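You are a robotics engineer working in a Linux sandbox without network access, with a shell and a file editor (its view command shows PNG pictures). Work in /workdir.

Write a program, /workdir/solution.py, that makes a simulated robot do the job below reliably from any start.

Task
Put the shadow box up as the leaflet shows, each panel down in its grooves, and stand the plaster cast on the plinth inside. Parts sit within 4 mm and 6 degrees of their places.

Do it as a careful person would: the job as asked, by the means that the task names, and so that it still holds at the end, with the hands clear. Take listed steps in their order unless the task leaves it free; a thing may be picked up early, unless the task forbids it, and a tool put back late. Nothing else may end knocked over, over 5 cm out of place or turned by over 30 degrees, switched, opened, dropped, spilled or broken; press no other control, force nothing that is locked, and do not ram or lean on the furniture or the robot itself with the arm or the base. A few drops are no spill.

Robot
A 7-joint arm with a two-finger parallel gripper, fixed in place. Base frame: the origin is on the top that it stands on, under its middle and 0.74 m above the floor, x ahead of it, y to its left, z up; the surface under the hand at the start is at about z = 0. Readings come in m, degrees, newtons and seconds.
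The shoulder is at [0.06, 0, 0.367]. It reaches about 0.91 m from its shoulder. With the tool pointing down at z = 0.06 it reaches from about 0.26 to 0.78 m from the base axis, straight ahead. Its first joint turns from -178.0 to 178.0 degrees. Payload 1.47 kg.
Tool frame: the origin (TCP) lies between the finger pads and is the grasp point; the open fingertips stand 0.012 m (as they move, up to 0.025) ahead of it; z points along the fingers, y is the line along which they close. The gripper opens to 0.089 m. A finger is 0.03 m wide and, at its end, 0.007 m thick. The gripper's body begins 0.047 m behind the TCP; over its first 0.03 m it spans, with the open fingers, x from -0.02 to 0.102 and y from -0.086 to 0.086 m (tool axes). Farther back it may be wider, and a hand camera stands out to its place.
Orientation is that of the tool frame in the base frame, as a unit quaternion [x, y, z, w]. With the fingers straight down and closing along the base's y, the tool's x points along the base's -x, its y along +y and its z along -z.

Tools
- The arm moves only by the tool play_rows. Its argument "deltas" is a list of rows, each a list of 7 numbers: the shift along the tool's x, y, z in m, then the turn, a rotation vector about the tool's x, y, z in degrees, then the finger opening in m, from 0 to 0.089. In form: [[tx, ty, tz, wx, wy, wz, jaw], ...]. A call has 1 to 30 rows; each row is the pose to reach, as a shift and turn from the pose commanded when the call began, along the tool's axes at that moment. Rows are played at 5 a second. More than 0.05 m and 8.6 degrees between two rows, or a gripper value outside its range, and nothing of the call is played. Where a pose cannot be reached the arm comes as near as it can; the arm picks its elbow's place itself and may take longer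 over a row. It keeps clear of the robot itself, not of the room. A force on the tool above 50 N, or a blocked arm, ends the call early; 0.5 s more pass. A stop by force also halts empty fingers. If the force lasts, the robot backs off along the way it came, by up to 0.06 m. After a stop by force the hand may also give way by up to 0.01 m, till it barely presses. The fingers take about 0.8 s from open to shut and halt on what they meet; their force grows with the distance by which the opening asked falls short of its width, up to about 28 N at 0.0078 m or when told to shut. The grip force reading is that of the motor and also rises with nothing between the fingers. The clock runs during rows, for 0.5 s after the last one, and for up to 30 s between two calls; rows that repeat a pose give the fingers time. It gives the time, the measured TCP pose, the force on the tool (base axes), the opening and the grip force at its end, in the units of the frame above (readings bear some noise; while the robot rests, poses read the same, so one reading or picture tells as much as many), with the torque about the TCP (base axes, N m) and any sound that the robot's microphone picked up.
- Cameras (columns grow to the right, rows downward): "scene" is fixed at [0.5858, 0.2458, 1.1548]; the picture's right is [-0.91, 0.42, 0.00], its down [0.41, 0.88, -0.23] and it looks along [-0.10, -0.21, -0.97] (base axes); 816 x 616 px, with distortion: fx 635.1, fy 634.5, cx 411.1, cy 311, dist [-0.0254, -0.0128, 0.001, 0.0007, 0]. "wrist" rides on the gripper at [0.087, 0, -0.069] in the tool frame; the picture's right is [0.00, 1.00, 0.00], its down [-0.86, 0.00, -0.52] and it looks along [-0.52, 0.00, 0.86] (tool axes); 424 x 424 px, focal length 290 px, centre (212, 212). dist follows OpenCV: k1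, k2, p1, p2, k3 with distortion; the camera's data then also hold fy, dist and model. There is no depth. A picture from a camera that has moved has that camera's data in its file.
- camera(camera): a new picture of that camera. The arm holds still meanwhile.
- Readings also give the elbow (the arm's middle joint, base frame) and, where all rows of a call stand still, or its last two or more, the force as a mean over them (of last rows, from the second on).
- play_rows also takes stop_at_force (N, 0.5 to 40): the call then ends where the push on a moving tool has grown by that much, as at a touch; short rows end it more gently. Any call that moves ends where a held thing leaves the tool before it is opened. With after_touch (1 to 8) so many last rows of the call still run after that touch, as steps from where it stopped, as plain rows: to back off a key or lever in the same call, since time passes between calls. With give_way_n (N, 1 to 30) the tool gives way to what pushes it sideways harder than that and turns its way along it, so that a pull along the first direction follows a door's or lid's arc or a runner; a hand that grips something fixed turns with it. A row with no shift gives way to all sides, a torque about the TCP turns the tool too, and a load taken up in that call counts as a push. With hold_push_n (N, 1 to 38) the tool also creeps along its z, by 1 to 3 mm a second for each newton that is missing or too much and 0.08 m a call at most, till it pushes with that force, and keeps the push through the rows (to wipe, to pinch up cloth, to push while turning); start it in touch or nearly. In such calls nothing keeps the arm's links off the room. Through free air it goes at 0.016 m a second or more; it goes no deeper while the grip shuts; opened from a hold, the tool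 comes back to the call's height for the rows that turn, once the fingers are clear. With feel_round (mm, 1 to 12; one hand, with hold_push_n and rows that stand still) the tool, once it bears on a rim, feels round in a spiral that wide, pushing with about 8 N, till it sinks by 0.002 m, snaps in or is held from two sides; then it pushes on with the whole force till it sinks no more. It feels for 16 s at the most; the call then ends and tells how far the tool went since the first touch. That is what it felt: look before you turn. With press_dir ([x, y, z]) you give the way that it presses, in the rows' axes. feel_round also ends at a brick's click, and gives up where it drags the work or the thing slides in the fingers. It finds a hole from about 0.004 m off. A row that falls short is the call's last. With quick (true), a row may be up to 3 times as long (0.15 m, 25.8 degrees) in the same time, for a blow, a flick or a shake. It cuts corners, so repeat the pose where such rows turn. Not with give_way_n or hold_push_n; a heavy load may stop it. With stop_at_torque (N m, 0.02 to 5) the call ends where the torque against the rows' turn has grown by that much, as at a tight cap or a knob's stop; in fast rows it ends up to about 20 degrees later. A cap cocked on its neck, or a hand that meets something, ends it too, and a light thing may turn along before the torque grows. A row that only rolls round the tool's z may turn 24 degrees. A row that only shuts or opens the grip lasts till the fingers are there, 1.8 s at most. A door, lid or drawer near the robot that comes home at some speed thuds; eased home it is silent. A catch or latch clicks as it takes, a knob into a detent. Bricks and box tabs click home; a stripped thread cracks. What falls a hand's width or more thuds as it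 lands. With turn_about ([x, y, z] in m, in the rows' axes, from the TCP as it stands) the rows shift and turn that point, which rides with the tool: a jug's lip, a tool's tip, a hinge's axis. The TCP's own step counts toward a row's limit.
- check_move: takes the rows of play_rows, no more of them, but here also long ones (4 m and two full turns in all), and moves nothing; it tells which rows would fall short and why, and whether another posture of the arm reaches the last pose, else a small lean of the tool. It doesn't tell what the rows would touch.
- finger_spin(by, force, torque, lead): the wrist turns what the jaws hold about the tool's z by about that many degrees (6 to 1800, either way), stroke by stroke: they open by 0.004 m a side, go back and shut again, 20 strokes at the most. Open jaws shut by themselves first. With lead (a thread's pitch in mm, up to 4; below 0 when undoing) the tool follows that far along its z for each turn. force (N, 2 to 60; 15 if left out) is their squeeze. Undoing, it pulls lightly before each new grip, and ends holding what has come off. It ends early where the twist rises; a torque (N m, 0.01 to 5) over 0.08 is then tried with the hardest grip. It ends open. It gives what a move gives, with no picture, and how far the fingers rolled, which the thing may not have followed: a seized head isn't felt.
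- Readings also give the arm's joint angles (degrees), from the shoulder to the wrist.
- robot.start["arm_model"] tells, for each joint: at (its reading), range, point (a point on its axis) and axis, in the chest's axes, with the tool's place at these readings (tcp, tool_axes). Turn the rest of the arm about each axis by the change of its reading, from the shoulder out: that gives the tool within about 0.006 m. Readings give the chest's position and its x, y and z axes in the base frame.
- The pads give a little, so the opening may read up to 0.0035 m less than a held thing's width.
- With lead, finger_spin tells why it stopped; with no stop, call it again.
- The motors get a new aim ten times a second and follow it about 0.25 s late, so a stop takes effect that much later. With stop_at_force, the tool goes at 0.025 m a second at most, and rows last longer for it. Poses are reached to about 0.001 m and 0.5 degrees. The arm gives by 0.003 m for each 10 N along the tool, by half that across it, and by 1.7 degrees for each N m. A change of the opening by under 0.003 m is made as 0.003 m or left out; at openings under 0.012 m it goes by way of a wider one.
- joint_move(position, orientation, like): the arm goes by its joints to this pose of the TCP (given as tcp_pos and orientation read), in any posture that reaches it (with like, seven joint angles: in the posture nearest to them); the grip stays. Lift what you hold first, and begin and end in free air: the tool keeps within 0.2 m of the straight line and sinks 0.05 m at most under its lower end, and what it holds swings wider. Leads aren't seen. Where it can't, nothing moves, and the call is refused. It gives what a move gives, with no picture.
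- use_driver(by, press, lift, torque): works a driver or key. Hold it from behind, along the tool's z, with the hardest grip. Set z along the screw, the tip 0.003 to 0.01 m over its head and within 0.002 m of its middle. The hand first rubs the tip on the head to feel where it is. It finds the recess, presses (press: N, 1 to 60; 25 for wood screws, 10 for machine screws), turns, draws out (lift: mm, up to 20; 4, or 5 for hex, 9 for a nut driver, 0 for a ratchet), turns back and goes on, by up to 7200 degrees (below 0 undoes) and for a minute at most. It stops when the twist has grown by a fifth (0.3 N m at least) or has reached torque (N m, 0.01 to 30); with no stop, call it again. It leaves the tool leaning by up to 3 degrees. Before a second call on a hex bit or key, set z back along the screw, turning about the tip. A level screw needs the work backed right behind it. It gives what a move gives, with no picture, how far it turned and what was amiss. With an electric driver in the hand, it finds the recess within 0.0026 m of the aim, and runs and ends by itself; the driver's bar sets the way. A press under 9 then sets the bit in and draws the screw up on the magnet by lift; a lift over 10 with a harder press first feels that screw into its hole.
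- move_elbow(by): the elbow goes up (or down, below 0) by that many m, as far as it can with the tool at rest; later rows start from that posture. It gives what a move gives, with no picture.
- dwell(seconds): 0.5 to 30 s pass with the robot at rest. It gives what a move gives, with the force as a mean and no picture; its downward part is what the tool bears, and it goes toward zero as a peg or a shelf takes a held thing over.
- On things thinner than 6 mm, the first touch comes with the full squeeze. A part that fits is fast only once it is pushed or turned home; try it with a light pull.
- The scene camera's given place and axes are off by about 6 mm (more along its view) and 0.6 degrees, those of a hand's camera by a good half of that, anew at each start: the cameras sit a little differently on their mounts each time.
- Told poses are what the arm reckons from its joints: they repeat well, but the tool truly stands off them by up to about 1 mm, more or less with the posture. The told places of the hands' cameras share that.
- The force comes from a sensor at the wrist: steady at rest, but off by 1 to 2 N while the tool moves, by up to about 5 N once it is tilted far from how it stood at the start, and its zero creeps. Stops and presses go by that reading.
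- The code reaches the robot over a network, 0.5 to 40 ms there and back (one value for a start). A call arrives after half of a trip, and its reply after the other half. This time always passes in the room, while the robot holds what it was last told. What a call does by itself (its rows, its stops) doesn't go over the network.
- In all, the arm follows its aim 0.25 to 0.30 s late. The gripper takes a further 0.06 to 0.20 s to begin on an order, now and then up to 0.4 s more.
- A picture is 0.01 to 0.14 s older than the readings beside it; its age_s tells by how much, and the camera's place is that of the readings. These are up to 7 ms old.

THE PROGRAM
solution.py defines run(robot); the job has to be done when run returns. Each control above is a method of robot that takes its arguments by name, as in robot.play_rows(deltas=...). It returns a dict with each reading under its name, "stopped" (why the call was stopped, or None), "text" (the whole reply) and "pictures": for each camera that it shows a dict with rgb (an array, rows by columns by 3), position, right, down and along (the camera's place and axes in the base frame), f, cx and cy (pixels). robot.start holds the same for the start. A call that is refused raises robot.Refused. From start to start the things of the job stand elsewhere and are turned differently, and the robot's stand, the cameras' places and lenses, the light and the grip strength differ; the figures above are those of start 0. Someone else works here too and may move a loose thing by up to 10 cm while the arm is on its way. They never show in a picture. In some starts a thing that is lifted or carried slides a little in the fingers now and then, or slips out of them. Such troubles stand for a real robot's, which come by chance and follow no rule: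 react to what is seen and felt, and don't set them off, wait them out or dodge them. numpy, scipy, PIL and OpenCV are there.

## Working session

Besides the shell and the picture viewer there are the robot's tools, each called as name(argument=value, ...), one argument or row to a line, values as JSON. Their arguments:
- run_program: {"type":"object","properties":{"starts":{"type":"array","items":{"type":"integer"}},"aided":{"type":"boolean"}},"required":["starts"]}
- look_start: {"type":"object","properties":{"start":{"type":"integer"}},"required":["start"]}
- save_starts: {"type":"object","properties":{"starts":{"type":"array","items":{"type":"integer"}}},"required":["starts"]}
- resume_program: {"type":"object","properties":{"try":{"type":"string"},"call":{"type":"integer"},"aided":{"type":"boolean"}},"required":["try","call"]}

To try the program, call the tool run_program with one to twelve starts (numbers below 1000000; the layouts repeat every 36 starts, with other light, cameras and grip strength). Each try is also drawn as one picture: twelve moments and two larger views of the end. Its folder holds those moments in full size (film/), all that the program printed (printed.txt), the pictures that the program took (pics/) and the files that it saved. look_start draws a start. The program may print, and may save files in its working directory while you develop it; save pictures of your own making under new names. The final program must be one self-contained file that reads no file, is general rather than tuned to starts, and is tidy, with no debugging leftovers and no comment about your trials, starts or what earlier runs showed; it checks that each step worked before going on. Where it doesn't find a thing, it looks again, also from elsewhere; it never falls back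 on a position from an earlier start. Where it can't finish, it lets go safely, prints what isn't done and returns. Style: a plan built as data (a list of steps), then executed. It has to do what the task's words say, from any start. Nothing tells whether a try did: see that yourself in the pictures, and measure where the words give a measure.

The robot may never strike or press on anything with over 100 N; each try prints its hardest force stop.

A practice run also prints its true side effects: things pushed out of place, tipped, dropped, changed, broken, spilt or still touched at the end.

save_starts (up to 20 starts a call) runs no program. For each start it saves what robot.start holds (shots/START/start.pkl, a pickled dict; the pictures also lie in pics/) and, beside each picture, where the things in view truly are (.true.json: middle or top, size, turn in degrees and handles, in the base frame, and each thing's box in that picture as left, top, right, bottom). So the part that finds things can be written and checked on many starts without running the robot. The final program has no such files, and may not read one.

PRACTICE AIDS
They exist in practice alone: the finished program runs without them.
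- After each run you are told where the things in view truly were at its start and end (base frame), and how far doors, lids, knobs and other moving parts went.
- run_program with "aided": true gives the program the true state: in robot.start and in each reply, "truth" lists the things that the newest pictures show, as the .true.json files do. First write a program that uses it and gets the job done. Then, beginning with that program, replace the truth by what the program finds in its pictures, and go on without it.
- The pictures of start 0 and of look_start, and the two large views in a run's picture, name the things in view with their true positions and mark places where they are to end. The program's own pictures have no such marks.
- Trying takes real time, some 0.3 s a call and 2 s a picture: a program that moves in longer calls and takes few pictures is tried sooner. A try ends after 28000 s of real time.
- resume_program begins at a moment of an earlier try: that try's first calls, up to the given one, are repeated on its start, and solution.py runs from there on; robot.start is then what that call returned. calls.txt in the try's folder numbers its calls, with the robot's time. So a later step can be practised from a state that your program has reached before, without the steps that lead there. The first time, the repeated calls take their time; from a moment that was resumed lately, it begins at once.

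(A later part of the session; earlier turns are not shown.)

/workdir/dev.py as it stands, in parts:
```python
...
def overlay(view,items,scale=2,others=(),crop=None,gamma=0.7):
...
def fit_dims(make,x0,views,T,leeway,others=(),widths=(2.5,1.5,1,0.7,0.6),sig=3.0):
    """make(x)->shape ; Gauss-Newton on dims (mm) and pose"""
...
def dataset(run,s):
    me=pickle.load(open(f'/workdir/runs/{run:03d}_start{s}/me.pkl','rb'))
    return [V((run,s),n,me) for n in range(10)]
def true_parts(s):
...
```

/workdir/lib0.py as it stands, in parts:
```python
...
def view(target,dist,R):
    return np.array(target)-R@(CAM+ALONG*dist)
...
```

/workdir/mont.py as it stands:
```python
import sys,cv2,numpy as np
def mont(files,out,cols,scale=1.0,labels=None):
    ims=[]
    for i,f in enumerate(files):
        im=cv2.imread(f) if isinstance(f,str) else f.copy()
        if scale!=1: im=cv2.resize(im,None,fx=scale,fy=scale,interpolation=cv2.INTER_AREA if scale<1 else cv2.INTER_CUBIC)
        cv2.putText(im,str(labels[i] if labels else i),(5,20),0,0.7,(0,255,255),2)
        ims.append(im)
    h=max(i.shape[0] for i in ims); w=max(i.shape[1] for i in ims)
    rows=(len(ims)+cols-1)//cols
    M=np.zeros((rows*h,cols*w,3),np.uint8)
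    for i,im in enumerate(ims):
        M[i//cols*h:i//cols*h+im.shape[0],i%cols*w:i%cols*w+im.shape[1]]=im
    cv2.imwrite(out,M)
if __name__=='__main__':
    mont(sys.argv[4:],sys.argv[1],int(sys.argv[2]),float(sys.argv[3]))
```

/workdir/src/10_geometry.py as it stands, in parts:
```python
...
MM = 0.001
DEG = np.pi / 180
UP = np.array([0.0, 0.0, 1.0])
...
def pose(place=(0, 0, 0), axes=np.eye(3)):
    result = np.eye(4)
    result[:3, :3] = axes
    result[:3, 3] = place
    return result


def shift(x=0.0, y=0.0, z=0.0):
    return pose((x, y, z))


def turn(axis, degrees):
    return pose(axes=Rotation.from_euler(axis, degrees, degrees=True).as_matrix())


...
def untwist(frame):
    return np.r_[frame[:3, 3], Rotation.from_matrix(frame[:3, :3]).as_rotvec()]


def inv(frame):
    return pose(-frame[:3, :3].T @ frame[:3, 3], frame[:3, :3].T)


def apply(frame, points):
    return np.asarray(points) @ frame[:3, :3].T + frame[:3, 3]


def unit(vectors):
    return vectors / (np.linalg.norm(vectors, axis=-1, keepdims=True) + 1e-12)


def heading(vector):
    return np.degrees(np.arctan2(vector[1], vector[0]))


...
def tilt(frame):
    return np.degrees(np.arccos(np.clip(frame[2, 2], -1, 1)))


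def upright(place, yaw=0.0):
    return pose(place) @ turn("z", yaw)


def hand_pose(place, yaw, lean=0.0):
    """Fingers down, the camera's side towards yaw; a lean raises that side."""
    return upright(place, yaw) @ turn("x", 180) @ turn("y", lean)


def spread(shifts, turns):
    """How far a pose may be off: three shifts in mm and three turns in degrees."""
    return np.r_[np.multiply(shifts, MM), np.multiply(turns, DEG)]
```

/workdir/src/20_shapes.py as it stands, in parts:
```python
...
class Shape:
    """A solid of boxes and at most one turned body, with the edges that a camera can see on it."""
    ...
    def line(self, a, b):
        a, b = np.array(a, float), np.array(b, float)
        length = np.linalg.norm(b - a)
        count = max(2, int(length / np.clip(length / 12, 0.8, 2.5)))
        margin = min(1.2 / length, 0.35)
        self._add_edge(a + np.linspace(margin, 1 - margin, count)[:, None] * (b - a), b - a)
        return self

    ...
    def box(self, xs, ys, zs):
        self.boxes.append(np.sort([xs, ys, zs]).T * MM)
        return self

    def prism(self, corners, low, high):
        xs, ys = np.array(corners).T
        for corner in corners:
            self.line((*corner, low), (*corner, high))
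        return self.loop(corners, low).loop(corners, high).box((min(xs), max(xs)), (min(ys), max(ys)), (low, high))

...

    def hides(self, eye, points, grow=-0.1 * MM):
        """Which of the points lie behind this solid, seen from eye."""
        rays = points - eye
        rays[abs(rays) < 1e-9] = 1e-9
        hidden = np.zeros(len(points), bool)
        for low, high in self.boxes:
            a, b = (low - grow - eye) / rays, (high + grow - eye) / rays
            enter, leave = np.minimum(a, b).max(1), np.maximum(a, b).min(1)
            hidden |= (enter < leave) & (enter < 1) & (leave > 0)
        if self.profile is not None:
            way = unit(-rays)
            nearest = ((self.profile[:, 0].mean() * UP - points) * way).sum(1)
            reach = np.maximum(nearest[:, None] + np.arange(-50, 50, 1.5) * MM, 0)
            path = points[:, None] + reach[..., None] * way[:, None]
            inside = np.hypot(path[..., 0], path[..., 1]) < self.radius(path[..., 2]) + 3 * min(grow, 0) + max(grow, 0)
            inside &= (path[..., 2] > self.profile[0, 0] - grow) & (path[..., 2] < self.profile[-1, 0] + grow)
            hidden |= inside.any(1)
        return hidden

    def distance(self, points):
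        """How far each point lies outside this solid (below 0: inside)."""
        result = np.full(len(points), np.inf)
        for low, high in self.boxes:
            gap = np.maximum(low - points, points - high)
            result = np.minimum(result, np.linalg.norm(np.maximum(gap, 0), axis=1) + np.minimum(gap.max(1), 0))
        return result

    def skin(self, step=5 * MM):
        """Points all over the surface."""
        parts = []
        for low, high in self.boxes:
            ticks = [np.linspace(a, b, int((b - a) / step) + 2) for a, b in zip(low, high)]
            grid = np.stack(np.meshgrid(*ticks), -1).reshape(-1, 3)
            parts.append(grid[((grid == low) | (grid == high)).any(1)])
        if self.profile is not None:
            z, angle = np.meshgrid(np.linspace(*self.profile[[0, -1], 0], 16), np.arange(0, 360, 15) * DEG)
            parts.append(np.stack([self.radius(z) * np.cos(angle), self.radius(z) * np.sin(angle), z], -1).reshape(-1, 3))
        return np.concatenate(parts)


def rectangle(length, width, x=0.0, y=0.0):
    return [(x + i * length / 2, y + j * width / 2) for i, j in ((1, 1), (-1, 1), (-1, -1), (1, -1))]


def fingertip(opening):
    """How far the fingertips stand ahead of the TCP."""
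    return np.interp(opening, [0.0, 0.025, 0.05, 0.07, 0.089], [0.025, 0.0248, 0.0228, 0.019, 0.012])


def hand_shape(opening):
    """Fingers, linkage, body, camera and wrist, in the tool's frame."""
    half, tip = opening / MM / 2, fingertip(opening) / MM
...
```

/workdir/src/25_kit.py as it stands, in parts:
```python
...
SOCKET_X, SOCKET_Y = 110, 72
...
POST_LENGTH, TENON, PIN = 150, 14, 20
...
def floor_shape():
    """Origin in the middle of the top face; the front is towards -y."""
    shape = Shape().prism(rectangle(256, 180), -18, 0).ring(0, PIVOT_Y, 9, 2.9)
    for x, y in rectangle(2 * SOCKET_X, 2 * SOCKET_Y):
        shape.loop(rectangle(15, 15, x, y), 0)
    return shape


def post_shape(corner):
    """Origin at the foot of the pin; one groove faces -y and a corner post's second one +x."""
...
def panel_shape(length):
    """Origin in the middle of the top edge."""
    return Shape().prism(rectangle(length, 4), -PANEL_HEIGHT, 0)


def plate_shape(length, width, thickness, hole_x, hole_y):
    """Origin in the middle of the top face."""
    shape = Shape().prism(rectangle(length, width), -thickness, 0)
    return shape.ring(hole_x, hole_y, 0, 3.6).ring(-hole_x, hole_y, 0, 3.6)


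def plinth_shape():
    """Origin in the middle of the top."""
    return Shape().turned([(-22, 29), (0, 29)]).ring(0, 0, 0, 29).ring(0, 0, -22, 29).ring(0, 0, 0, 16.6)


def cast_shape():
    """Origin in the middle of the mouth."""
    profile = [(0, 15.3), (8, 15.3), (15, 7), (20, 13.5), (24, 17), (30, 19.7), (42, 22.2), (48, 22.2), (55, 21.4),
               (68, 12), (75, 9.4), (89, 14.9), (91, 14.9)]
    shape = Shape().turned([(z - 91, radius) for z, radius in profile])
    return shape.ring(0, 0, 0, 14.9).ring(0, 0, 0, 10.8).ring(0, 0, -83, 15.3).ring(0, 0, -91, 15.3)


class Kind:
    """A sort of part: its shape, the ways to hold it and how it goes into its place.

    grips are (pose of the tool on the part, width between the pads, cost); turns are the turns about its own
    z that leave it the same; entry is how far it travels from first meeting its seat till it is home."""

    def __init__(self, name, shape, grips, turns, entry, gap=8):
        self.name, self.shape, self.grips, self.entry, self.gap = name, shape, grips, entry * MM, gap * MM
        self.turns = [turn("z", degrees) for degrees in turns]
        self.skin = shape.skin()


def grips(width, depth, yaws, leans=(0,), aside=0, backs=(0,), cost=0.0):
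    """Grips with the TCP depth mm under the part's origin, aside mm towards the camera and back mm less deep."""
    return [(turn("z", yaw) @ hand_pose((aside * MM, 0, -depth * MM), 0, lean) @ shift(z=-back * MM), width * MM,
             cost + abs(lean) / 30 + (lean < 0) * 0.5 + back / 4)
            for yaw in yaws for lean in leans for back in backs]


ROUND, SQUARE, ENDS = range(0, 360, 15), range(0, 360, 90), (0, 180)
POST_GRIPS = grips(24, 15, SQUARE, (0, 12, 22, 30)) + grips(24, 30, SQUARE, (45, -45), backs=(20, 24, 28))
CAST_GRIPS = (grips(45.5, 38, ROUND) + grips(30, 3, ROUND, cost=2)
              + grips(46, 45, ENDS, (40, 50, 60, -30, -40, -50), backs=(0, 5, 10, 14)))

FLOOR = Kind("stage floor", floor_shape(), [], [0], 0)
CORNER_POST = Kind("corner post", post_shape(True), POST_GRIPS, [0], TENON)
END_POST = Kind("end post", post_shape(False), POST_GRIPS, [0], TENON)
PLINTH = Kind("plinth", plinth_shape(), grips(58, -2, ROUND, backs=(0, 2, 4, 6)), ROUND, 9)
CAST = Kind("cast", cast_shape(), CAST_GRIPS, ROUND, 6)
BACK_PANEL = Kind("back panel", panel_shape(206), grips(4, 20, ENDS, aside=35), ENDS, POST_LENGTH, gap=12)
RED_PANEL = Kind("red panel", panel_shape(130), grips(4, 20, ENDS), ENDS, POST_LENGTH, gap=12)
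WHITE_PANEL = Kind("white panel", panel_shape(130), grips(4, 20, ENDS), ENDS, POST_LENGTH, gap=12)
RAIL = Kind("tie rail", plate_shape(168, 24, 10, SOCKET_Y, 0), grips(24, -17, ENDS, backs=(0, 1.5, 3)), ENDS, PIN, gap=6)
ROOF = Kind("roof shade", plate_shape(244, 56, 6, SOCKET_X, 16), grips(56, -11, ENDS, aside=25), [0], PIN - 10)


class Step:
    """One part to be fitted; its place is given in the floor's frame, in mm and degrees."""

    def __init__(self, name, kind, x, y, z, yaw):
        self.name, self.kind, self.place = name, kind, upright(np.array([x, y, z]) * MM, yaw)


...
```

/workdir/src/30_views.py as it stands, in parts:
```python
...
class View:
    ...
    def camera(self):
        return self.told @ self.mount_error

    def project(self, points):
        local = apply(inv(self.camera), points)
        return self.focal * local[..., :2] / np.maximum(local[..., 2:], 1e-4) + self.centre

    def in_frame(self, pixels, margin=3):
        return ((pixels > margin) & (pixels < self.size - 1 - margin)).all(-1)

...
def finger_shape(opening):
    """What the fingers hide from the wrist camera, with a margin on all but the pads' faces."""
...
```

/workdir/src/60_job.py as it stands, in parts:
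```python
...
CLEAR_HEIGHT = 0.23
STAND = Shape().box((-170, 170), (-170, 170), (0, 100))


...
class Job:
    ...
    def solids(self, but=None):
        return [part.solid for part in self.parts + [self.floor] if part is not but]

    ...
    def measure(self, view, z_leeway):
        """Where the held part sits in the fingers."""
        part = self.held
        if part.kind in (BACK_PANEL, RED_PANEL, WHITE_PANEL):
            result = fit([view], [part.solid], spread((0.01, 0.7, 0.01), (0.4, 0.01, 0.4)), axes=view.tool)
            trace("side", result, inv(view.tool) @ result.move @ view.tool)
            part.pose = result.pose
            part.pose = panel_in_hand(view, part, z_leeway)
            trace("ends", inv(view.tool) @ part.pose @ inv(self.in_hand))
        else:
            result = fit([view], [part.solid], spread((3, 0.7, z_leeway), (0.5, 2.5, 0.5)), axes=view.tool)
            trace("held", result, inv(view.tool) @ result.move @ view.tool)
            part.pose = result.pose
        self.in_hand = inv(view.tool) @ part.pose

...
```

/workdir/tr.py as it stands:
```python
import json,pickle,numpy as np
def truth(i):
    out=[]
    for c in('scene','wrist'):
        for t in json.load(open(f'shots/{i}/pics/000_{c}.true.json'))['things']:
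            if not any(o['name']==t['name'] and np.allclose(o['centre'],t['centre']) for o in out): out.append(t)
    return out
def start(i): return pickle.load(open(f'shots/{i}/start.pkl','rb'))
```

View /workdir/tmp/a.png

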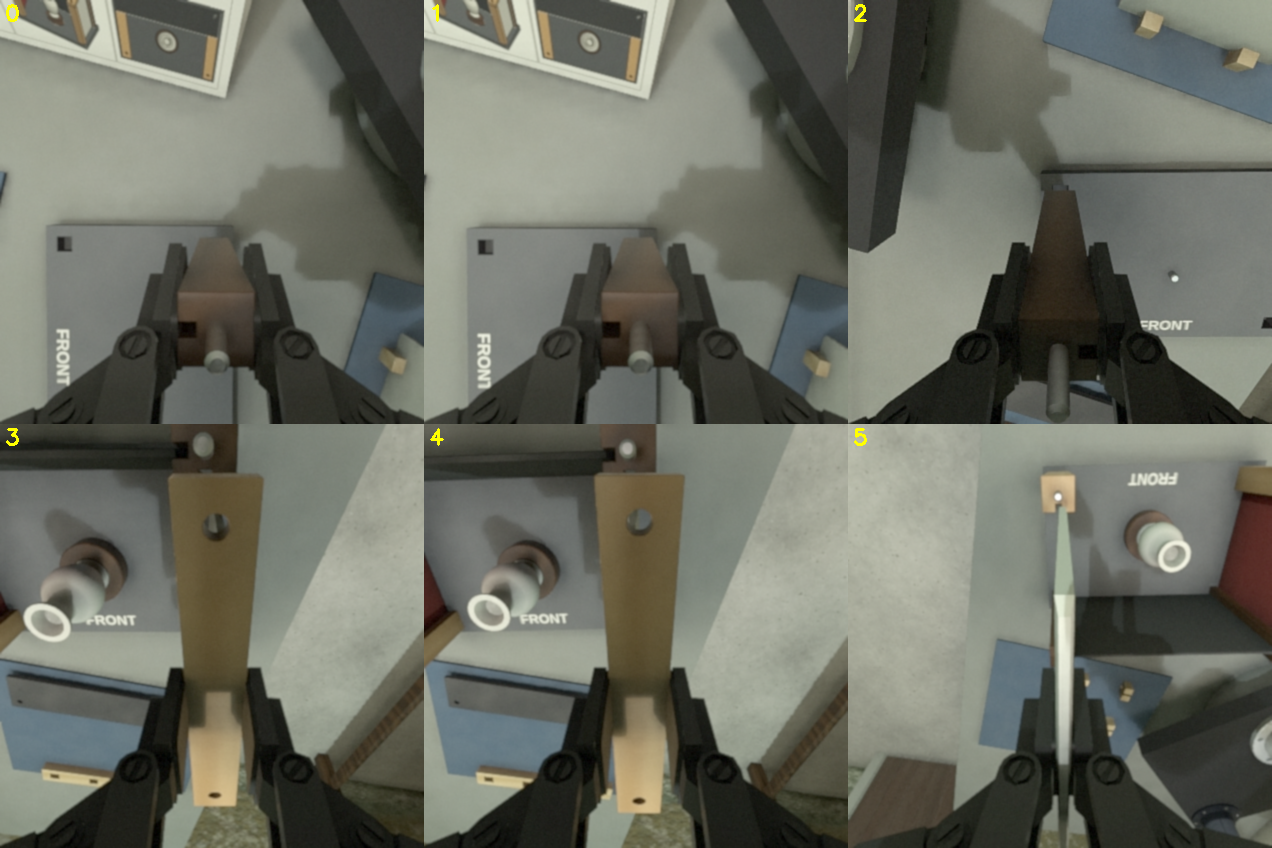

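```bash
cd /workdir && cat > tmp/a.py <<'E'
import sys; sys.path.insert(0,'/workdir')
from dev import *
from tr import truth
ims=[]
for s in (37,53,39,48):
    vs=dataset(13,s); P=true_parts(s); sol=[(k.shape,T) for k,T,t in P]
    posts=[T for k,T,t in P if k in(CORNER_POST,END_POST)]
    c=np.mean([T[:3,3] for T in posts],0); T=upright((c[0],c[1],0.021),heading(posts[0][:3,0])+90)
    mk=lambda x:Shape().prism(rectangle(x[0],x[1]),-15,0)
    x,T2,sd=fit_dims(mk,[240,36],vs,T,spread((3,3,0.1),(.01,.01,1)),sol,widths=(4,2.5,1.5,1,.7),sig=10)
    print(s,'rack',x,untwist(inv(T)@T2)/U)
    items=[(mk(x),T2)]
    L=[t for t in truth(s%36) if t['name']=='leaflet']
    if L:
        L=L[0]; T=upright((*L['centre'][:2],0),L['yaw'])
        def mk(x):
            sh=Shape(); a=[(x[0]/2,x[1],x[2]),(-x[0]/2,x[1],x[2]),(-x[0]/2,x[3],x[4]),(x[0]/2,x[3],x[4])]
            for i in range(4): sh.line(a[i],a[i-1])
            return sh
        x,T2,sd=fit_dims(mk,[420,-96,2,40,264],vs,T,spread((1,1,0.1),(.01,.01,1)),sol,widths=(8,6,4,2.5,1.5,1,.7),sig=10)
        print('leaf',x,untwist(inv(T)@T2)/U,L); items.append((mk(x),T2))
    items.append((Shape().prism(rectangle(340,340),0,100),np.eye(4)))
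    for n in (1,4,6):
        ims.append(overlay(vs[n],items,1))
mont(ims,'/workdir/tmp/a.png',3,1.0)
E
python tmp/a.py
```

```text
37 rack [234.5   32.44] [-1.   -0.03  0.93 -0.   -0.   -0.35]
53 rack [244.18  32.34] [-4.69 -2.21 -0.18 -0.   -0.01 -0.07]
leaf [419.05 -97.88   6.81  37.4  241.08] [ 1.51 -0.05 -0.   -0.    0.    0.18] {'name': 'leaflet', 'centre': [0.383, -0.348, 0.133], 'size': [0.42, 0.193, 0.265], 'yaw': 132.0, 'tilt': 0, 'foot_top_z': [0.0, 0.265], 'box': [337, -4, 545, 222]}
39 rack [235.07  31.89] [ 1.69 -2.21  0.1   0.01  0.    0.2 ]
48 rack [234.85  31.96] [-1.08 -2.88  0.61  0.01  0.    0.31]
```

View /workdir/tmp/a.png

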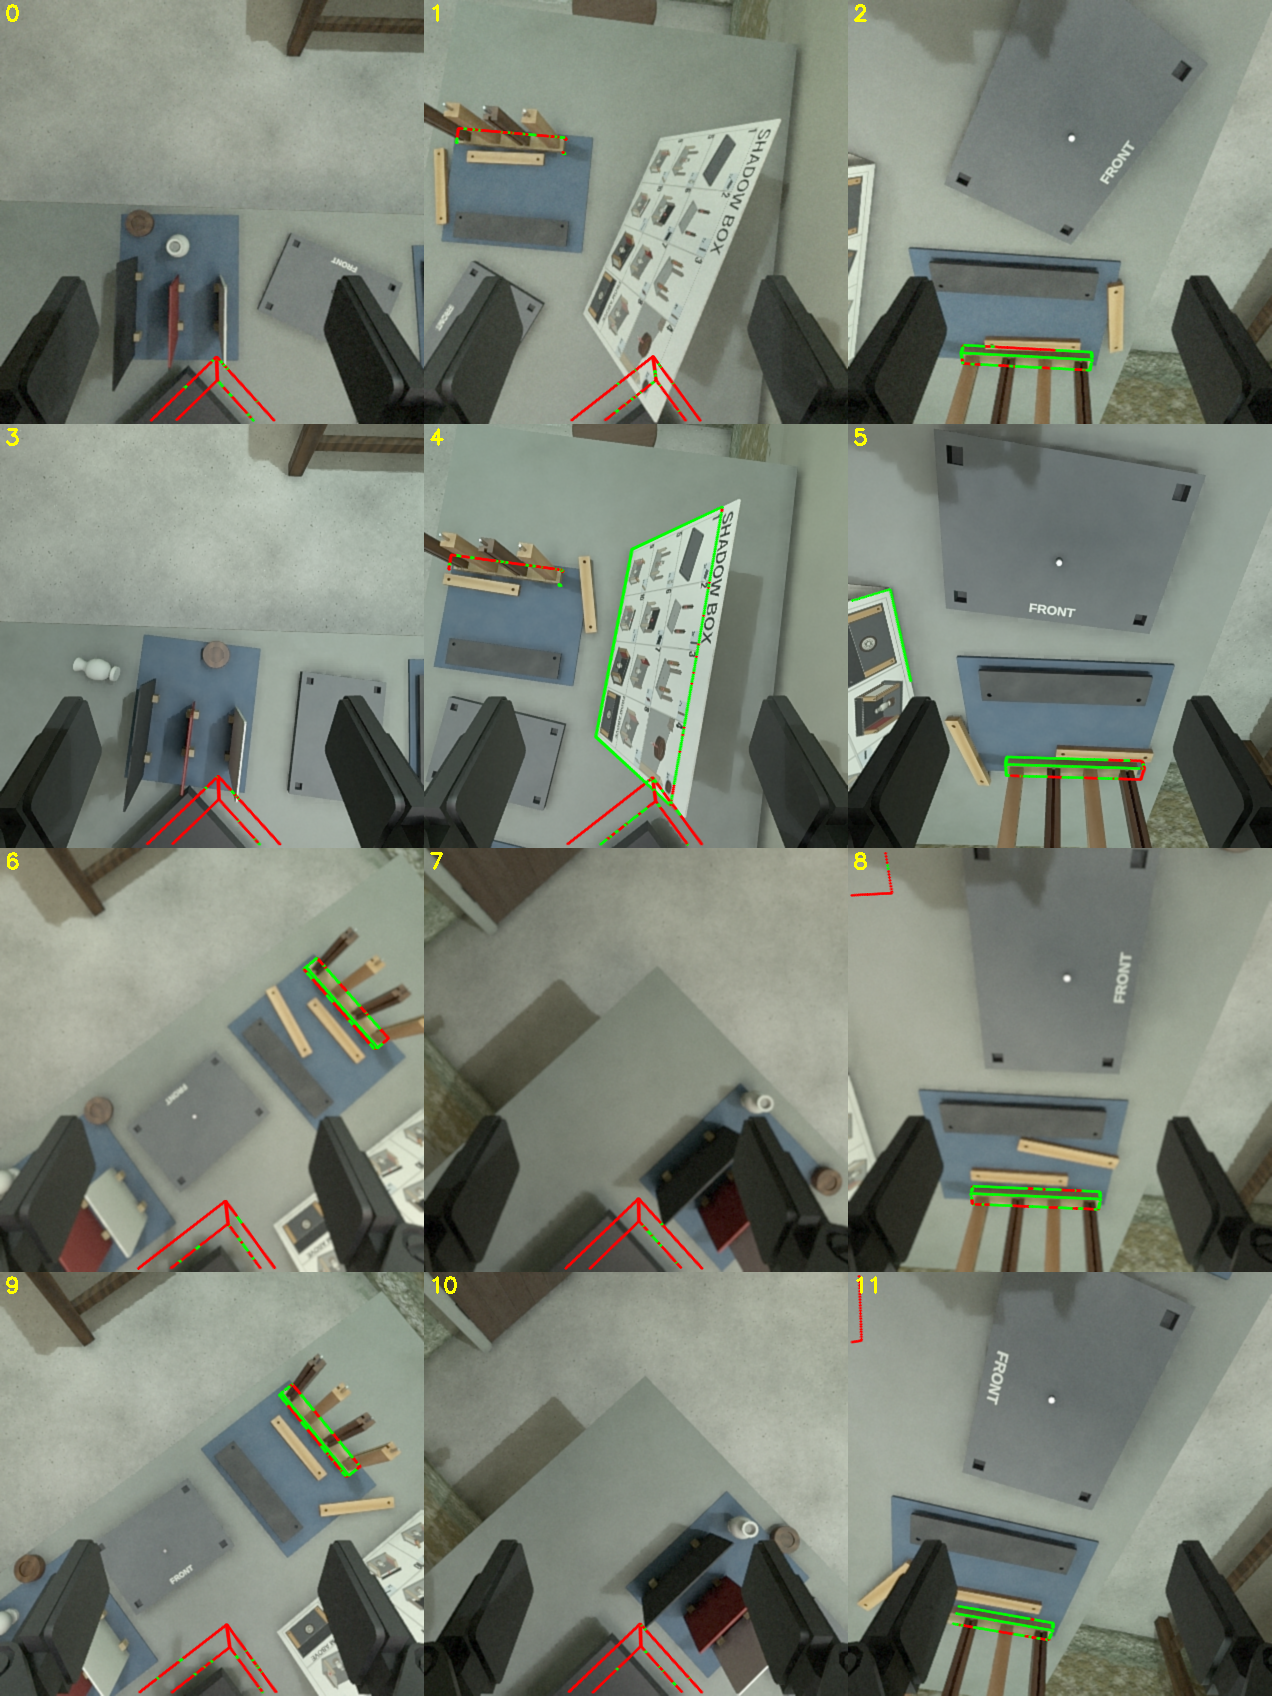

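```bash
cd /workdir && cat > tmp/a.py <<'E'
import sys; sys.path.insert(0,'/workdir')
from dev import *
vs=[v for s in (37,53,39,48,40,41) for v in dataset(13,s)]
def mk(x):
    return Shape().prism([(x[0],x[1]),(-150,x[1]),(-150,-x[1]),(x[0],-x[1])],0,x[2])
x,T2,sd=fit_dims(mk,[160,155,70],vs,np.eye(4),spread((.1,.1,0.1),(.01,.01,.01)),[],widths=(8,6,4,2.5,1.5,1,.7),sig=30)
print(x,sd)
ims=[overlay(vs[n],[(mk(x),np.eye(4))],1) for n in (0,1,21,24,34,35)]
mont(ims,'/workdir/tmp/a.png',3,1.0)
E
python tmp/a.py
```

```text
[137.12 150.89   7.93] [0.18 0.24 0.26]
```

View /workdir/tmp/a.png

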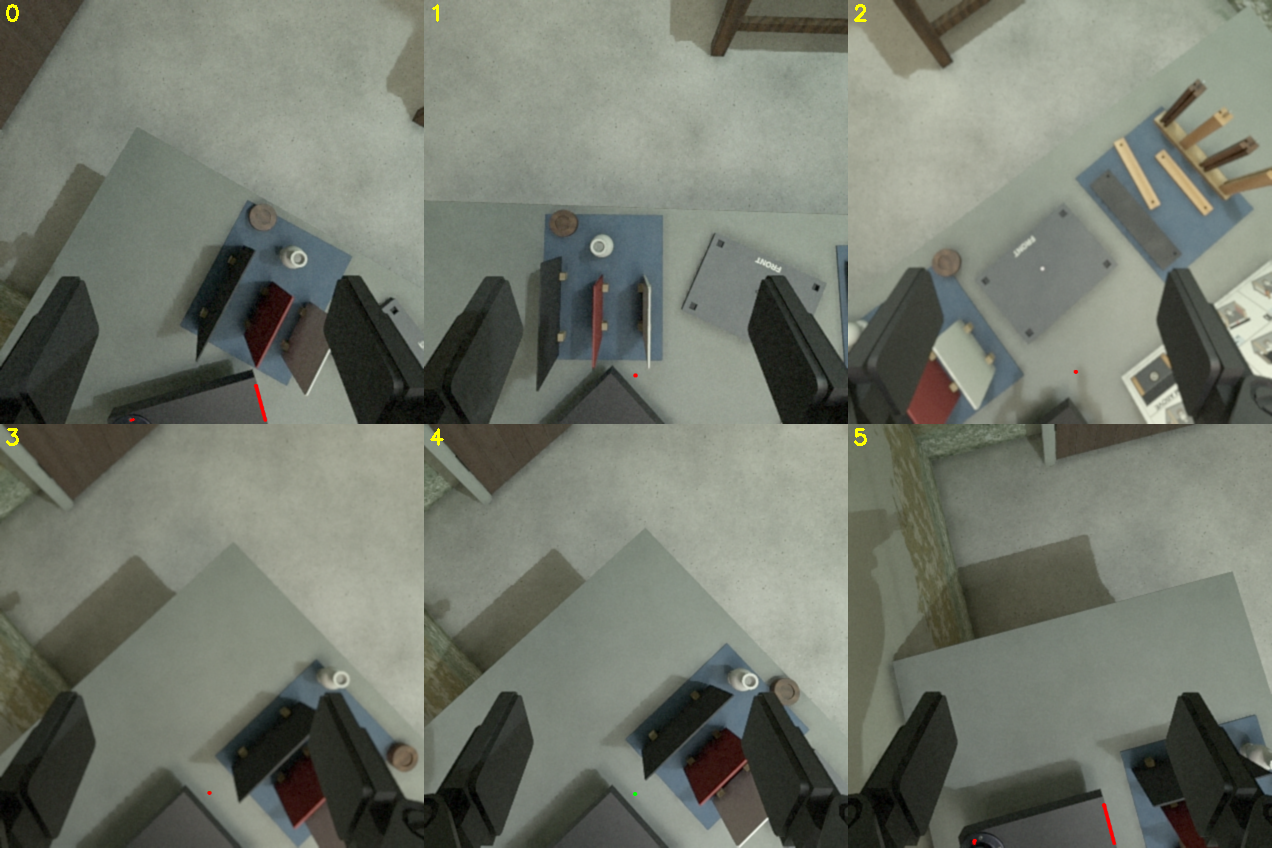

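```bash
cd /workdir && cat > tmp/a.py <<'E'
import sys; sys.path.insert(0,'/workdir')
from dev import *
vs=[v for s in (37,53,39,48) for v in dataset(13,s)]
def tri(obs):
    A=[];b=[]
    for v,p in obs:
        d=unit(v.camera[:3,:3]@np.r_[(np.array(p)-v.centre)/v.focal,1]); M=np.eye(3)-np.outer(d,d); A.append(M); b.append(M@v.camera[:3,3])
    return np.linalg.lstsq(np.vstack(A),np.concatenate(b),rcond=None)[0]*1000
print(tri([(vs[0],(253,372)),(vs[1],(189,368))]))
print(tri([(vs[24],(188,363)),(vs[35],(252,368))]))
for z in (0,0.03,0.05):
  for v,p in ((vs[0],(110,412)),(vs[0],(253,372)),(vs[21],(218,400))):
    d=v.camera[:3,:3]@np.r_[(np.array(p)-v.centre)/v.focal,1]; print(z,(v.camera[:3,3]+d*(z-v.camera[2,3])/d[2])*1000)
E
python tmp/a.py
```

```text
[138.25 212.41  74.3 ]
[135.42 208.03  68.76]
0 [-174.53  177.49    0.  ]
0 [139.36 176.74   0.  ]
0 [ 99.87 -97.84   0.  ]
0.03 [-160.26  191.95   30.  ]
0.03 [138.96 191.23  30.  ]
0.03 [ 113.65 -107.45   30.  ]
0.05 [-150.75  201.59   50.  ]
0.05 [138.69 200.9   50.  ]
0.05 [ 122.84 -113.86   50.  ]
```

```bash
cd /workdir && python - <<'E'
import re
p='src/20_shapes.py'; s=open(p).read()
old=s[s.index('    def hides('):s.index('        if self.profile is not None:\n            way')]
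new='''    def entry(self, eye, rays, grow=0.0):
        """After how many of their lengths the rays from eye meet one of the boxes."""
        steps = 1 / np.where(abs(rays) < 1e-9, 1e-9, rays).T
        nearest = np.full(len(rays), np.inf)
        for low, high in self.boxes:
            a, b = (low - grow - eye)[:, None] * steps, (high + grow - eye)[:, None] * steps
            enter, leave = np.minimum(a, b).max(0), np.maximum(a, b).min(0)
            nearest = np.where((enter < leave) & (leave > 0), np.minimum(nearest, enter), nearest)
        return nearest

    def hides(self, eye, points, grow=-0.1 * MM):
        """Which of the points lie behind this solid, seen from eye."""
        rays = points - eye
        hidden = self.entry(eye, rays, grow) < 1
'''
s=s.replace(old,new)
old=s[s.index('    def distance('):s.index('    def skin(')]
new='''    def distance(self, points):
        """How far each point lies outside this solid (below 0: inside)."""
        gaps = [np.maximum(low - points, points - high) for low, high in self.boxes]
        if self.profile is not None:
            (low, _), (high, _), z = self.profile[0], self.profile[-1], points[:, 2]
            gaps.append(np.c_[np.hypot(*points[:, :2].T) - np.interp(z, *self.profile.T), np.maximum(low - z, z - high)])
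        return np.min([np.linalg.norm(np.maximum(gap, 0), axis=1) + np.minimum(gap.max(1), 0) for gap in gaps], 0)

    def creases(self):
        """Pieces of the main body's convex edges: their middles, their runs and the normals on either side."""
        if self.profile is None:
            low, high = self.boxes[0]
            corners = ((high[0], high[1]), (low[0], high[1]), (low[0], low[1]), (high[0], low[1]))
            levels = np.array([[(*corner, z) for corner in corners] for z in (low[2], high[2])])
        else:
            angles = np.arange(0, 360, 24) * DEG
            levels = np.array([np.c_[r * np.cos(angles), r * np.sin(angles), z + 0 * angles] for z, r in self.profile])
        around, upward = np.roll(levels, -1, 1) - levels, np.diff(levels, axis=0)
        faces = unit(np.cross(around[:-1], upward))
        cap = np.broadcast_to(UP, faces[:1].shape)
        capped = np.r_[-cap, faces, cap]
        edges = np.r_[np.stack([levels, around, capped[1:], capped[:-1]], 2),
                      np.stack([levels[:-1], upward, np.roll(faces, 1, 1), faces], 2)].reshape(-1, 4, 3)
        piece = max(0.016, np.linalg.norm(edges[:, 1], axis=1).max() / 7)
        pieces = []
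        for start, run, first, second in edges:
            count = int(np.ceil(np.linalg.norm(run) / piece))
            if np.cross(first, second) @ run > 0:
                pieces += [(start + (i + 0.5) / count * run, run / count, first, second) for i in range(count)]
        return np.array(pieces, np.float32).transpose(1, 0, 2)

'''
s=s.replace(old,new); open(p,'w').write(s)

p='src/25_kit.py'; s=open(p).read()
old=s[s.index('class Kind:'):s.index('class Step:')]
new='''class Kind:
    """A sort of thing: how it looks, how it may stand or lie, how it is held and how it goes into its place.

    colour gives the ranges of redness, blueness and lightness against the room's grey;
    rests are (pose, range of yaws), as the thing is laid out, and falls are those after a fall;
    twins are the turns that leave its outline the same, and turns those that leave it wholly the same;
    grips are (pose of the tool on the part, width between the pads, cost);
    entry is how far it travels from first meeting its seat till it is home; gap is the fingers' room."""

    def __init__(self, name, shape, colour, rests, falls=(), twins=(0,), turns=(0,), grips=(), entry=0, gap=8):
        self.name, self.shape, self.colour, self.rests, self.falls = name, shape, np.array(colour), rests, falls
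        self.twins, self.turns = ([turn("z", degrees) for degrees in spins] for spins in (twins, turns))
        self.grips, self.entry, self.gap = grips, entry * MM, gap * MM
        self.skin, self.creases = shape.skin(), shape.creases()
        self.middle = (self.creases[0].min(0) + self.creases[0].max(0)).astype(float) / 2


def rest(height, yaws, about_x=0, about_y=0):
    """A way to lie, with the thing's middle at this height in mm."""
    return shift(z=height * MM) @ turn("x", about_x) @ turn("y", about_y), yaws


def grips(width, depth, yaws, leans=(0,), aside=0, backs=(0,), cost=0.0):
    """Grips with the TCP depth mm under the part's origin, aside mm towards the camera and back mm less deep."""
    return [(turn("z", yaw) @ hand_pose((aside * MM, 0, -depth * MM), 0, lean) @ shift(z=-back * MM), width * MM,
             cost + abs(lean) / 30 + (lean < 0) * 0.5 + back / 4)
            for yaw in yaws for lean in leans for back in backs]


ROUND, SQUARE, ENDS = range(0, 360, 15), range(0, 360, 90), (0, 180)
LIGHT_WOOD = (0.12, 0.4), (-0.45, -0.15), (-0.8, 0.5)
DARK_WOOD = (0.1, 0.5), (-0.35, -0.03), (-1.9, -0.5)
WHITE = (-0.06, 0.2), (-0.08, 0.06), (-0.9, 1.0)


def post_kind(name, corner, colour):
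    return Kind(name, post_shape(corner), colour, [rest(96, 90)], [rest(16, 180, 90)], twins=SQUARE, entry=TENON,
                grips=grips(24, 15, SQUARE, (0, 12, 22, 30)) + grips(24, 30, SQUARE, (45, -45), backs=(20, 24, 28)))


def panel_kind(name, length, colour, aside=0):
    return Kind(name, panel_shape(length), colour, [rest(82, 180)], [rest(5, 180, 90)], turns=ENDS,
                grips=grips(4, 20, ENDS, aside=aside), entry=POST_LENGTH, gap=12)


LEAFLET = Kind("leaflet", Shape().prism(rectangle(420, 2), -297, 0), ((-0.08, 0.05), (-0.08, 0.06), (0.05, 1.0)),
               [rest(134, 360, 30)])
RACK = Kind("rack", Shape().prism(rectangle(235, 32), -15, 0), LIGHT_WOOD, [rest(13.5, 180)])
FLOOR = Kind("stage floor", floor_shape(), ((-0.04, 0.02), (0.045, 0.12), (-0.7, 0.05)), [rest(9, 180)], twins=ENDS)
CORNER_POST = post_kind("corner post", True, DARK_WOOD)
END_POST = post_kind("end post", False, LIGHT_WOOD)
PLINTH = Kind("plinth", plinth_shape(), ((0.08, 0.45), (-0.3, 0.0), (-1.5, -0.15)), [rest(16, 1)], [rest(32, 180, 90)],
              turns=ROUND, grips=grips(58, -2, ROUND, backs=(0, 2, 4, 6)), entry=9)
CAST = Kind("cast", cast_shape(), ((-0.05, 0.15), (-0.08, 0.06), (-0.5, 1.0)), [rest(50, 1)], [rest(24, 360, 90)],
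            turns=ROUND, entry=6, grips=grips(45.5, 38, ROUND) + grips(30, 3, ROUND, cost=2)
            + grips(46, 45, ENDS, (40, 50, 60, -30, -40, -50), backs=(0, 5, 10, 14)))
BACK_PANEL = panel_kind("back panel", 206, ((-0.14, 0.06), (-0.14, 0.1), (-3.0, -0.95)), aside=35)
RED_PANEL = panel_kind("red panel", 130, ((0.4, 1.5), (-0.25, 0.25), (-3.0, 0.0)))
WHITE_PANEL = panel_kind("white panel", 130, WHITE)
RAIL = Kind("tie rail", plate_shape(168, 24, 10, SOCKET_Y, 0), ((0.12, 0.35), (-0.4, -0.15), (-0.4, 0.6)),
            [rest(9, 180)], [rest(16, 180, 90)], turns=ENDS, grips=grips(24, -17, ENDS, backs=(0, 1.5, 3)), entry=PIN, gap=6)
ROOF = Kind("roof shade", plate_shape(244, 56, 6, SOCKET_X, 16), ((-0.05, 0.03), (0.02, 0.1), (-1.2, -0.35)),
            [rest(17, 180)], [rest(5, 180)], twins=ENDS, grips=grips(56, -11, ENDS, aside=25), entry=PIN - 10)
PANELS = BACK_PANEL, RED_PANEL, WHITE_PANEL
POSTS = CORNER_POST, END_POST
STAND = Shape().box((-145, 142), (-125, 215), (0, 75)).box((-60, 60), (-60, 60), (0, 400))


'''
s=s.replace(old,new); open(p,'w').write(s)
p='src/60_job.py'; s=open(p).read()
s=s.replace("STAND = Shape().box((-170, 170), (-170, 170), (0, 100))\n","").replace("(BACK_PANEL, RED_PANEL, WHITE_PANEL)","PANELS"); open(p,'w').write(s)
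E
cat > src/35_finder.py <<'E'
# ---------------------------------------------------------------- finding things

DIRECTIONS = 16


def tint(image):
    """Redness, blueness and lightness of each pixel."""
    red, green, blue = np.log(cv2.GaussianBlur(image, (0, 0), 0.7) + 6).transpose(2, 0, 1)
    return np.dstack([red - green, blue - green, (red + green + blue) / 3])


class Scan:
    """A view made ready for searching: its colours, its edges by direction and the depth of what is known."""

    def __init__(self, view, grey):
        self.view, self.tint = view, tint(view.image) - grey
        slopes = np.stack([cv2.Sobel(view.image, cv2.CV_32F, *order, scale=1 / 8) for order in ((1, 0), (0, 1))])
        across, down = np.take_along_axis(slopes, (slopes ** 2).sum(0).argmax(2)[None, ..., None], 3)[..., 0]
        steep, angle = across ** 2 + down ** 2, np.arctan2(down, across)
        self.contrast = [steep / (steep + 3.5 ** 2) * np.cos(angle - np.float32(2 * np.pi * k / DIRECTIONS)) ** 8
                         for k in range(DIRECTIONS // 2)]
        columns, rows = np.meshgrid(*(np.arange(1, size, 3) for size in view.size))
        self.rays = np.dstack([(np.dstack([columns, rows]) - view.centre) / view.focal, np.ones(rows.shape)])
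        self.depth = np.full(rows.shape, np.inf, np.float32)
        self.cover(finger_shape(view.opening), view.tool, 2 * MM)
        self.cover(view.hand, view.tool, 0.0, slice(0, 10))

    def cover(self, shape, frame, grow=1.5 * MM, which=None):
        camera = inv(frame) @ self.view.camera
        depth = shape.entry(camera[:3, 3], self.rays.reshape(-1, 3) @ camera[:3, :3].T, grow)
        self.depth = np.minimum(self.depth, np.where(depth > 0, depth, np.inf).reshape(self.depth.shape))

    def prepare(self, kind):
        """Marks the edges that have the kind's colour on their inner side."""
        low, high = kind.colour.T.astype(np.float32)
        beyond = np.maximum(low - self.tint, self.tint - high) / np.float32([0.04, 0.04, 0.2])
        self.colour = np.clip(1 - beyond.max(2), 0, 1)
        self.outlines = []
        for k in range(DIRECTIONS):
            way = np.array([np.cos(2 * np.pi * k / DIRECTIONS), np.sin(2 * np.pi * k / DIRECTIONS)])
            inner = [cv2.warpAffine(self.colour, np.c_[np.eye(2), way * reach], tuple(self.view.size)) for reach in (1, 3)]
            self.outlines.append(self.contrast[k % (DIRECTIONS // 2)] * np.maximum(*inner))

    def widen(self, metres, distance):
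        """Lets edges count from about this far off."""
        radius = int(np.clip(round(metres * self.view.focal / distance), 1, 10))
        disc = cv2.getStructuringElement(cv2.MORPH_ELLIPSE, (2 * radius + 1,) * 2)
        self.maps = np.array([cv2.GaussianBlur(cv2.dilate(outline, disc), (0, 0), radius / 2) for outline in self.outlines])

    def pixels(self, points):
        """Row and column of points given in the camera's frame, and whether nothing known hides them."""
        pixels = self.view.focal * points[:, :2] / np.maximum(points[:, 2:], 0.01) + (self.view.centre + 0.5).astype(np.float32)
        columns, rows = np.clip(pixels, 0, self.view.size - 2).astype(np.int32).T
        inside = (columns > 0) & (rows > 0) & (columns < self.view.size[0] - 2) & (rows < self.view.size[1] - 2)
        return rows, columns, inside & (points[:, 2] < self.depth[rows // 3, columns // 3])

    def coloured(self, points):
        """1 where points have the colour looked for, -1 where they haven't, 0 where they are hidden."""
        rows, columns, seen = self.pixels(apply(inv(self.view.camera), points))
        return seen * (2 * cv2.dilate(self.colour, np.ones((5, 5)))[rows, columns] - 1)

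    def merit(self, kind, frames):
        """For each pose, the share of the kind's outline that is seen, less a part of that which is missing."""
        middles, runs, firsts, seconds = kind.creases
        seen = (inv(self.view.camera) @ frames).astype(np.float32)
        axes, places = seen[:, :3, :3], seen[:, :3, 3]
        eyes = -np.einsum("nji,nj->ni", axes, places)
        facing = eyes @ firsts.T > (middles * firsts).sum(1)
        which, piece = np.nonzero(facing != (eyes @ seconds.T > (middles * seconds).sum(1)))
        points, runs = ((axes.reshape(-1, 3) @ local.T).reshape(len(axes), 3, -1)[which, :, piece] for local in (middles, runs))
        points += places[which]
        outward = np.cross(points, runs)[:, :2] * np.where(facing[which, piece], 1, -1).astype(np.float32)[:, None]
        lengths = np.hypot(*outward.T) / np.maximum(points[:, 2], 0.01) ** 2
        direction = np.rint(np.arctan2(outward[:, 1], outward[:, 0]) * (DIRECTIONS / 2 / np.pi)).astype(np.int32) % DIRECTIONS
        rows, columns, visible = self.pixels(points)
        gains = lengths * visible * (self.maps[direction, rows, columns] - 0.25)
        return np.bincount(which, gains, len(frames)) / (np.bincount(which, lengths, len(frames)) + 1e-9)


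class Finder:
    """Searches a set of views for things, taking account of what the known ones hide."""

    def __init__(self, views, grey, solids):
        self.views, self.scans, self.solids = views, [Scan(view, grey) for view in views], []
        self.random = np.random.default_rng(0)
        for solid in solids:
            self.add(solid)

    def add(self, solid):
        self.solids.append(solid)
        for scan in self.scans:
            scan.cover(*solid)

    def merits(self, kind, frames, blur):
        total = np.zeros(len(frames))
        middles = frames[:, :3] @ np.r_[kind.middle, 1]
        for scan in self.scans:
            near = np.nonzero(scan.view.in_frame(scan.view.project(middles), -60))[0]
            if len(near):
                scan.widen(blur, np.median(np.linalg.norm(middles[near] - scan.view.camera[:3, 3], axis=1)))
                for chunk in np.array_split(near, len(near) // 8000 + 1):
                    total[chunk] += np.maximum(scan.merit(kind, frames[chunk]), -0.1)
        return total

    def guesses(self, kind, rests, spots):
        """Poses at the spots where the thing's middle would have its colour."""
        found = []
        for lying, yaws in rests:
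            places = np.c_[spots, np.full(len(spots), lying[2, 3])]
            votes = np.array([scan.coloured(places) for scan in self.scans])
            places = spots[np.maximum(votes, 0).sum(0) + 0.4 * np.minimum(votes, 0).sum(0) > 0.3]
            for yaw in range(0, yaws, 9):
                frames = np.repeat([turn("z", yaw) @ lying @ pose(-kind.middle)], len(places), 0)
                frames[:, :2, 3] += places
                found.append(frames)
        return np.concatenate(found)

    def jitter(self, kind, frames, count, leeway):
        steps = self.random.normal(size=(len(frames) * count, 6)) * leeway
        steps[::count] = 0
        frames = np.repeat(frames, count, 0)
        middles = frames[:, :3] @ np.r_[kind.middle, 1]
        frames[:, :3, :3] = Rotation.from_rotvec(steps[:, 3:]).as_matrix() @ frames[:, :3, :3]
        frames[:, :3, 3] = middles + steps[:, :3] - frames[:, :3, :3] @ kind.middle
        return frames

    def collides(self, kind, frame):
        points = apply(frame, kind.skin)
        return points[:, 2].min() < -8 * MM or any(
            (shape.distance(apply(inv(other), points)) < -1 * MM).mean() > 0.1 for shape, other in self.solids)

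    def locate(self, kind, rests, spots, slack=1.0):
        """The likeliest pose of a thing of this kind, and its merit; slack widens the heights and tilts tried."""
        for scan in self.scans:
            scan.prepare(kind)
        frames = self.guesses(kind, rests, spots)
        if not len(frames):
            return None, 0.0
        leeway = spread((4, 4, 1.5 * slack), (1.5 * slack, 1.5 * slack, 4))
        for blur, keep, count, scale in ((7, 400, 30, 1), (4, 100, 60, 0.7), (2.5, 30, 100, 0.4), (1.5, 12, 100, 0.2), (1.5, 12, 1, 0)):
            merits = self.merits(kind, frames, blur * MM)
            order = np.argsort(-merits)[:20000]
            cells = np.rint(frames[order, :2] @ np.r_[kind.middle, 1] / 0.02).astype(int) @ [1000, 1]
            crowded = np.array([np.count_nonzero(cells[:i] == cell) for i, cell in enumerate(cells[:3000])]) >= keep // 4
            best = order[:3000][~crowded][:keep]
            frames = self.jitter(kind, frames[best], count, leeway * scale)
        return next(((frame, merit) for frame, merit in zip(frames, merits[best]) if not self.collides(kind, frame)), (None, 0.0))


def spots_near(centre, radius):
    """A grid of places on the table, within the arm's reach."""
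    ticks = np.arange(-radius, radius, 0.01)
    spots = np.stack(np.meshgrid(ticks, ticks), -1).reshape(-1, 2)
    spots = spots[np.hypot(*spots.T) < radius] + centre[:2]
    return spots[np.hypot(*spots.T) < 0.92]
E
sed -i 's/        self.cover(view.hand, view.tool, 0.0, slice(0, 10))/        self.cover(view.hand, view.tool, 0.0)/; s/, grow=1.5 \* MM, which=None)/, grow=1.5 * MM)/' src/35_finder.py
cat > t3.py <<'E'
from dev import *
import time
def err(kind,T,P):
    c=apply(T,kind.middle); best=None
    for k,Q,t in P:
        if k is kind:
            d=np.linalg.norm((c-apply(Q,k.middle))[:2])
            if best is None or d<best[0]: best=(d,Q,t)
    if best is None: return 'at %s'%(c*1000).round()
    d,Q,t=best; m=90 if kind in POSTS else 180
    dy=(heading(T[:3,0])-heading(Q[:3,0])+m/2)%m-m/2
    return '%s d%.1f dz%.1f yaw%.1f tilt %.0f/%.0f'%('BAD' if d>0.008 else '   ',d*1000,(c-apply(Q,kind.middle))[2]*1000,0 if kind in(CAST,PLINTH) else dy,tilt(T),t)
if __name__=='__main__':
  for s in map(int,sys.argv[1:]):
    vs=dataset(13,s); P=true_parts(s)
    grey=np.median(np.concatenate([tint(v.image)[:280:4,::4].reshape(-1,3) for v in vs[:6]]),0)
    t0=time.time(); F=Finder(vs,grey,[(STAND,np.eye(4))]); print('set',s,'%.1f'%(time.time()-t0))
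    spots=spots_near(np.zeros(2),0.92); spots=spots[spots[:,0]>-0.25]
    for kind in (LEAFLET,FLOOR,RED_PANEL,BACK_PANEL,WHITE_PANEL,CORNER_POST,CORNER_POST,END_POST,END_POST,RACK,ROOF,RAIL,RAIL,PLINTH,CAST):
        t0=time.time(); T,m=F.locate(kind,kind.rests,spots,2.5 if kind in(RAIL,PLINTH) else 1)
        print('  %-12s %.2f %.1fs'%(kind.name,m,time.time()-t0),None if T is None else err(kind,T,P))
        if T is not None: F.add((kind.shape,T))
E
export OMP_NUM_THREADS=1 OPENBLAS_NUM_THREADS=1; python t3.py 37 & python t3.py 44 > tmp/o2; wait; cat tmp/o2
```

```text
set 37 1.5
  leaflet      1.57 7.9s at [ 369. -328.  136.]
  stage floor  2.25 3.8s     d2.3 dz-0.2 yaw0.2 tilt 2/0
  red panel    1.28 1.3s     d0.9 dz2.0 yaw1.1 tilt 2/2
  back panel   0.99 1.4s     d2.4 dz-4.3 yaw1.6 tilt 3/2
  white panel  1.85 7.3s     d1.9 dz1.9 yaw0.6 tilt 2/2
  corner post  1.96 1.3s     d1.1 dz-2.3 yaw8.2 tilt 0/0
  corner post  1.62 1.1s     d1.6 dz-5.9 yaw6.7 tilt 2/0
  end post     1.88 1.1s     d1.8 dz-0.2 yaw1.0 tilt 1/0
  end post     1.68 1.1s     d0.8 dz-2.8 yaw-5.3 tilt 1/0
  rack         1.70 1.0s at [ 733. -151.   16.]
  roof shade   2.39 1.8s     d3.0 dz0.4 yaw-0.1 tilt 3/0
  tie rail     2.60 1.1s     d2.8 dz4.7 yaw1.8 tilt 10/9
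  tie rail     0.00 1.2s None
  plinth       1.38 1.2s     d3.8 dz-0.6 yaw0.0 tilt 9/0
  cast         1.28 4.0s     d2.4 dz2.8 yaw0.0 tilt 4/0
set 44 1.4
  leaflet      0.73 7.7s at [ 487. -455.  138.]
  stage floor  2.22 3.2s     d1.7 dz0.6 yaw0.5 tilt 1/0
  red panel    1.46 1.6s     d2.1 dz0.2 yaw0.1 tilt 2/2
  back panel   0.98 1.6s     d1.6 dz-5.9 yaw0.2 tilt 1/2
  white panel  2.17 7.5s     d0.4 dz0.7 yaw1.0 tilt 1/2
  corner post  1.26 1.0s     d1.8 dz-4.3 yaw1.4 tilt 1/0
  corner post  1.10 1.1s     d0.8 dz-3.3 yaw7.6 tilt 2/0
  end post     1.33 1.0s     d2.2 dz0.6 yaw4.6 tilt 2/0
  end post     1.26 1.0s     d1.9 dz-1.2 yaw-2.1 tilt 2/0
  rack         0.89 1.1s at [ 398. -578.   12.]
  roof shade   1.83 1.6s     d2.1 dz-0.1 yaw-0.8 tilt 4/0
  tie rail     1.76 1.2s     d4.9 dz-1.3 yaw0.5 tilt 10/0
  tie rail     1.76 1.3s     d1.2 dz3.6 yaw-0.4 tilt 13/0
  plinth       1.74 1.4s     d2.0 dz-2.1 yaw0.0 tilt 6/0
  cast         0.14 3.7s BAD d454.6 dz-2.2 yaw0.0 tilt 6/0
```

```bash
cd /workdir && cat > tmp/a.py <<'E'
import sys; sys.path.insert(0,'/workdir')
from dev import *
ims=[]
for s in (44,69):
    vs=dataset(13,s); T=[T for k,T,t in true_parts(s) if k is CAST][0]; print(T[:3,3])
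    for v in vs:
        p=v.project(T[:3,3])
        if v.in_frame(p,-20):
            im=overlay(v,[],1); cv2.circle(im,tuple(p.astype(int)),25,(0,255,255),1); ims.append(im)
mont(ims,'/workdir/tmp/a.png',4,0.8)
E
python tmp/a.py
```

```text
[0.34 0.17 0.1 ]
[0.29 0.16 0.1 ]
```

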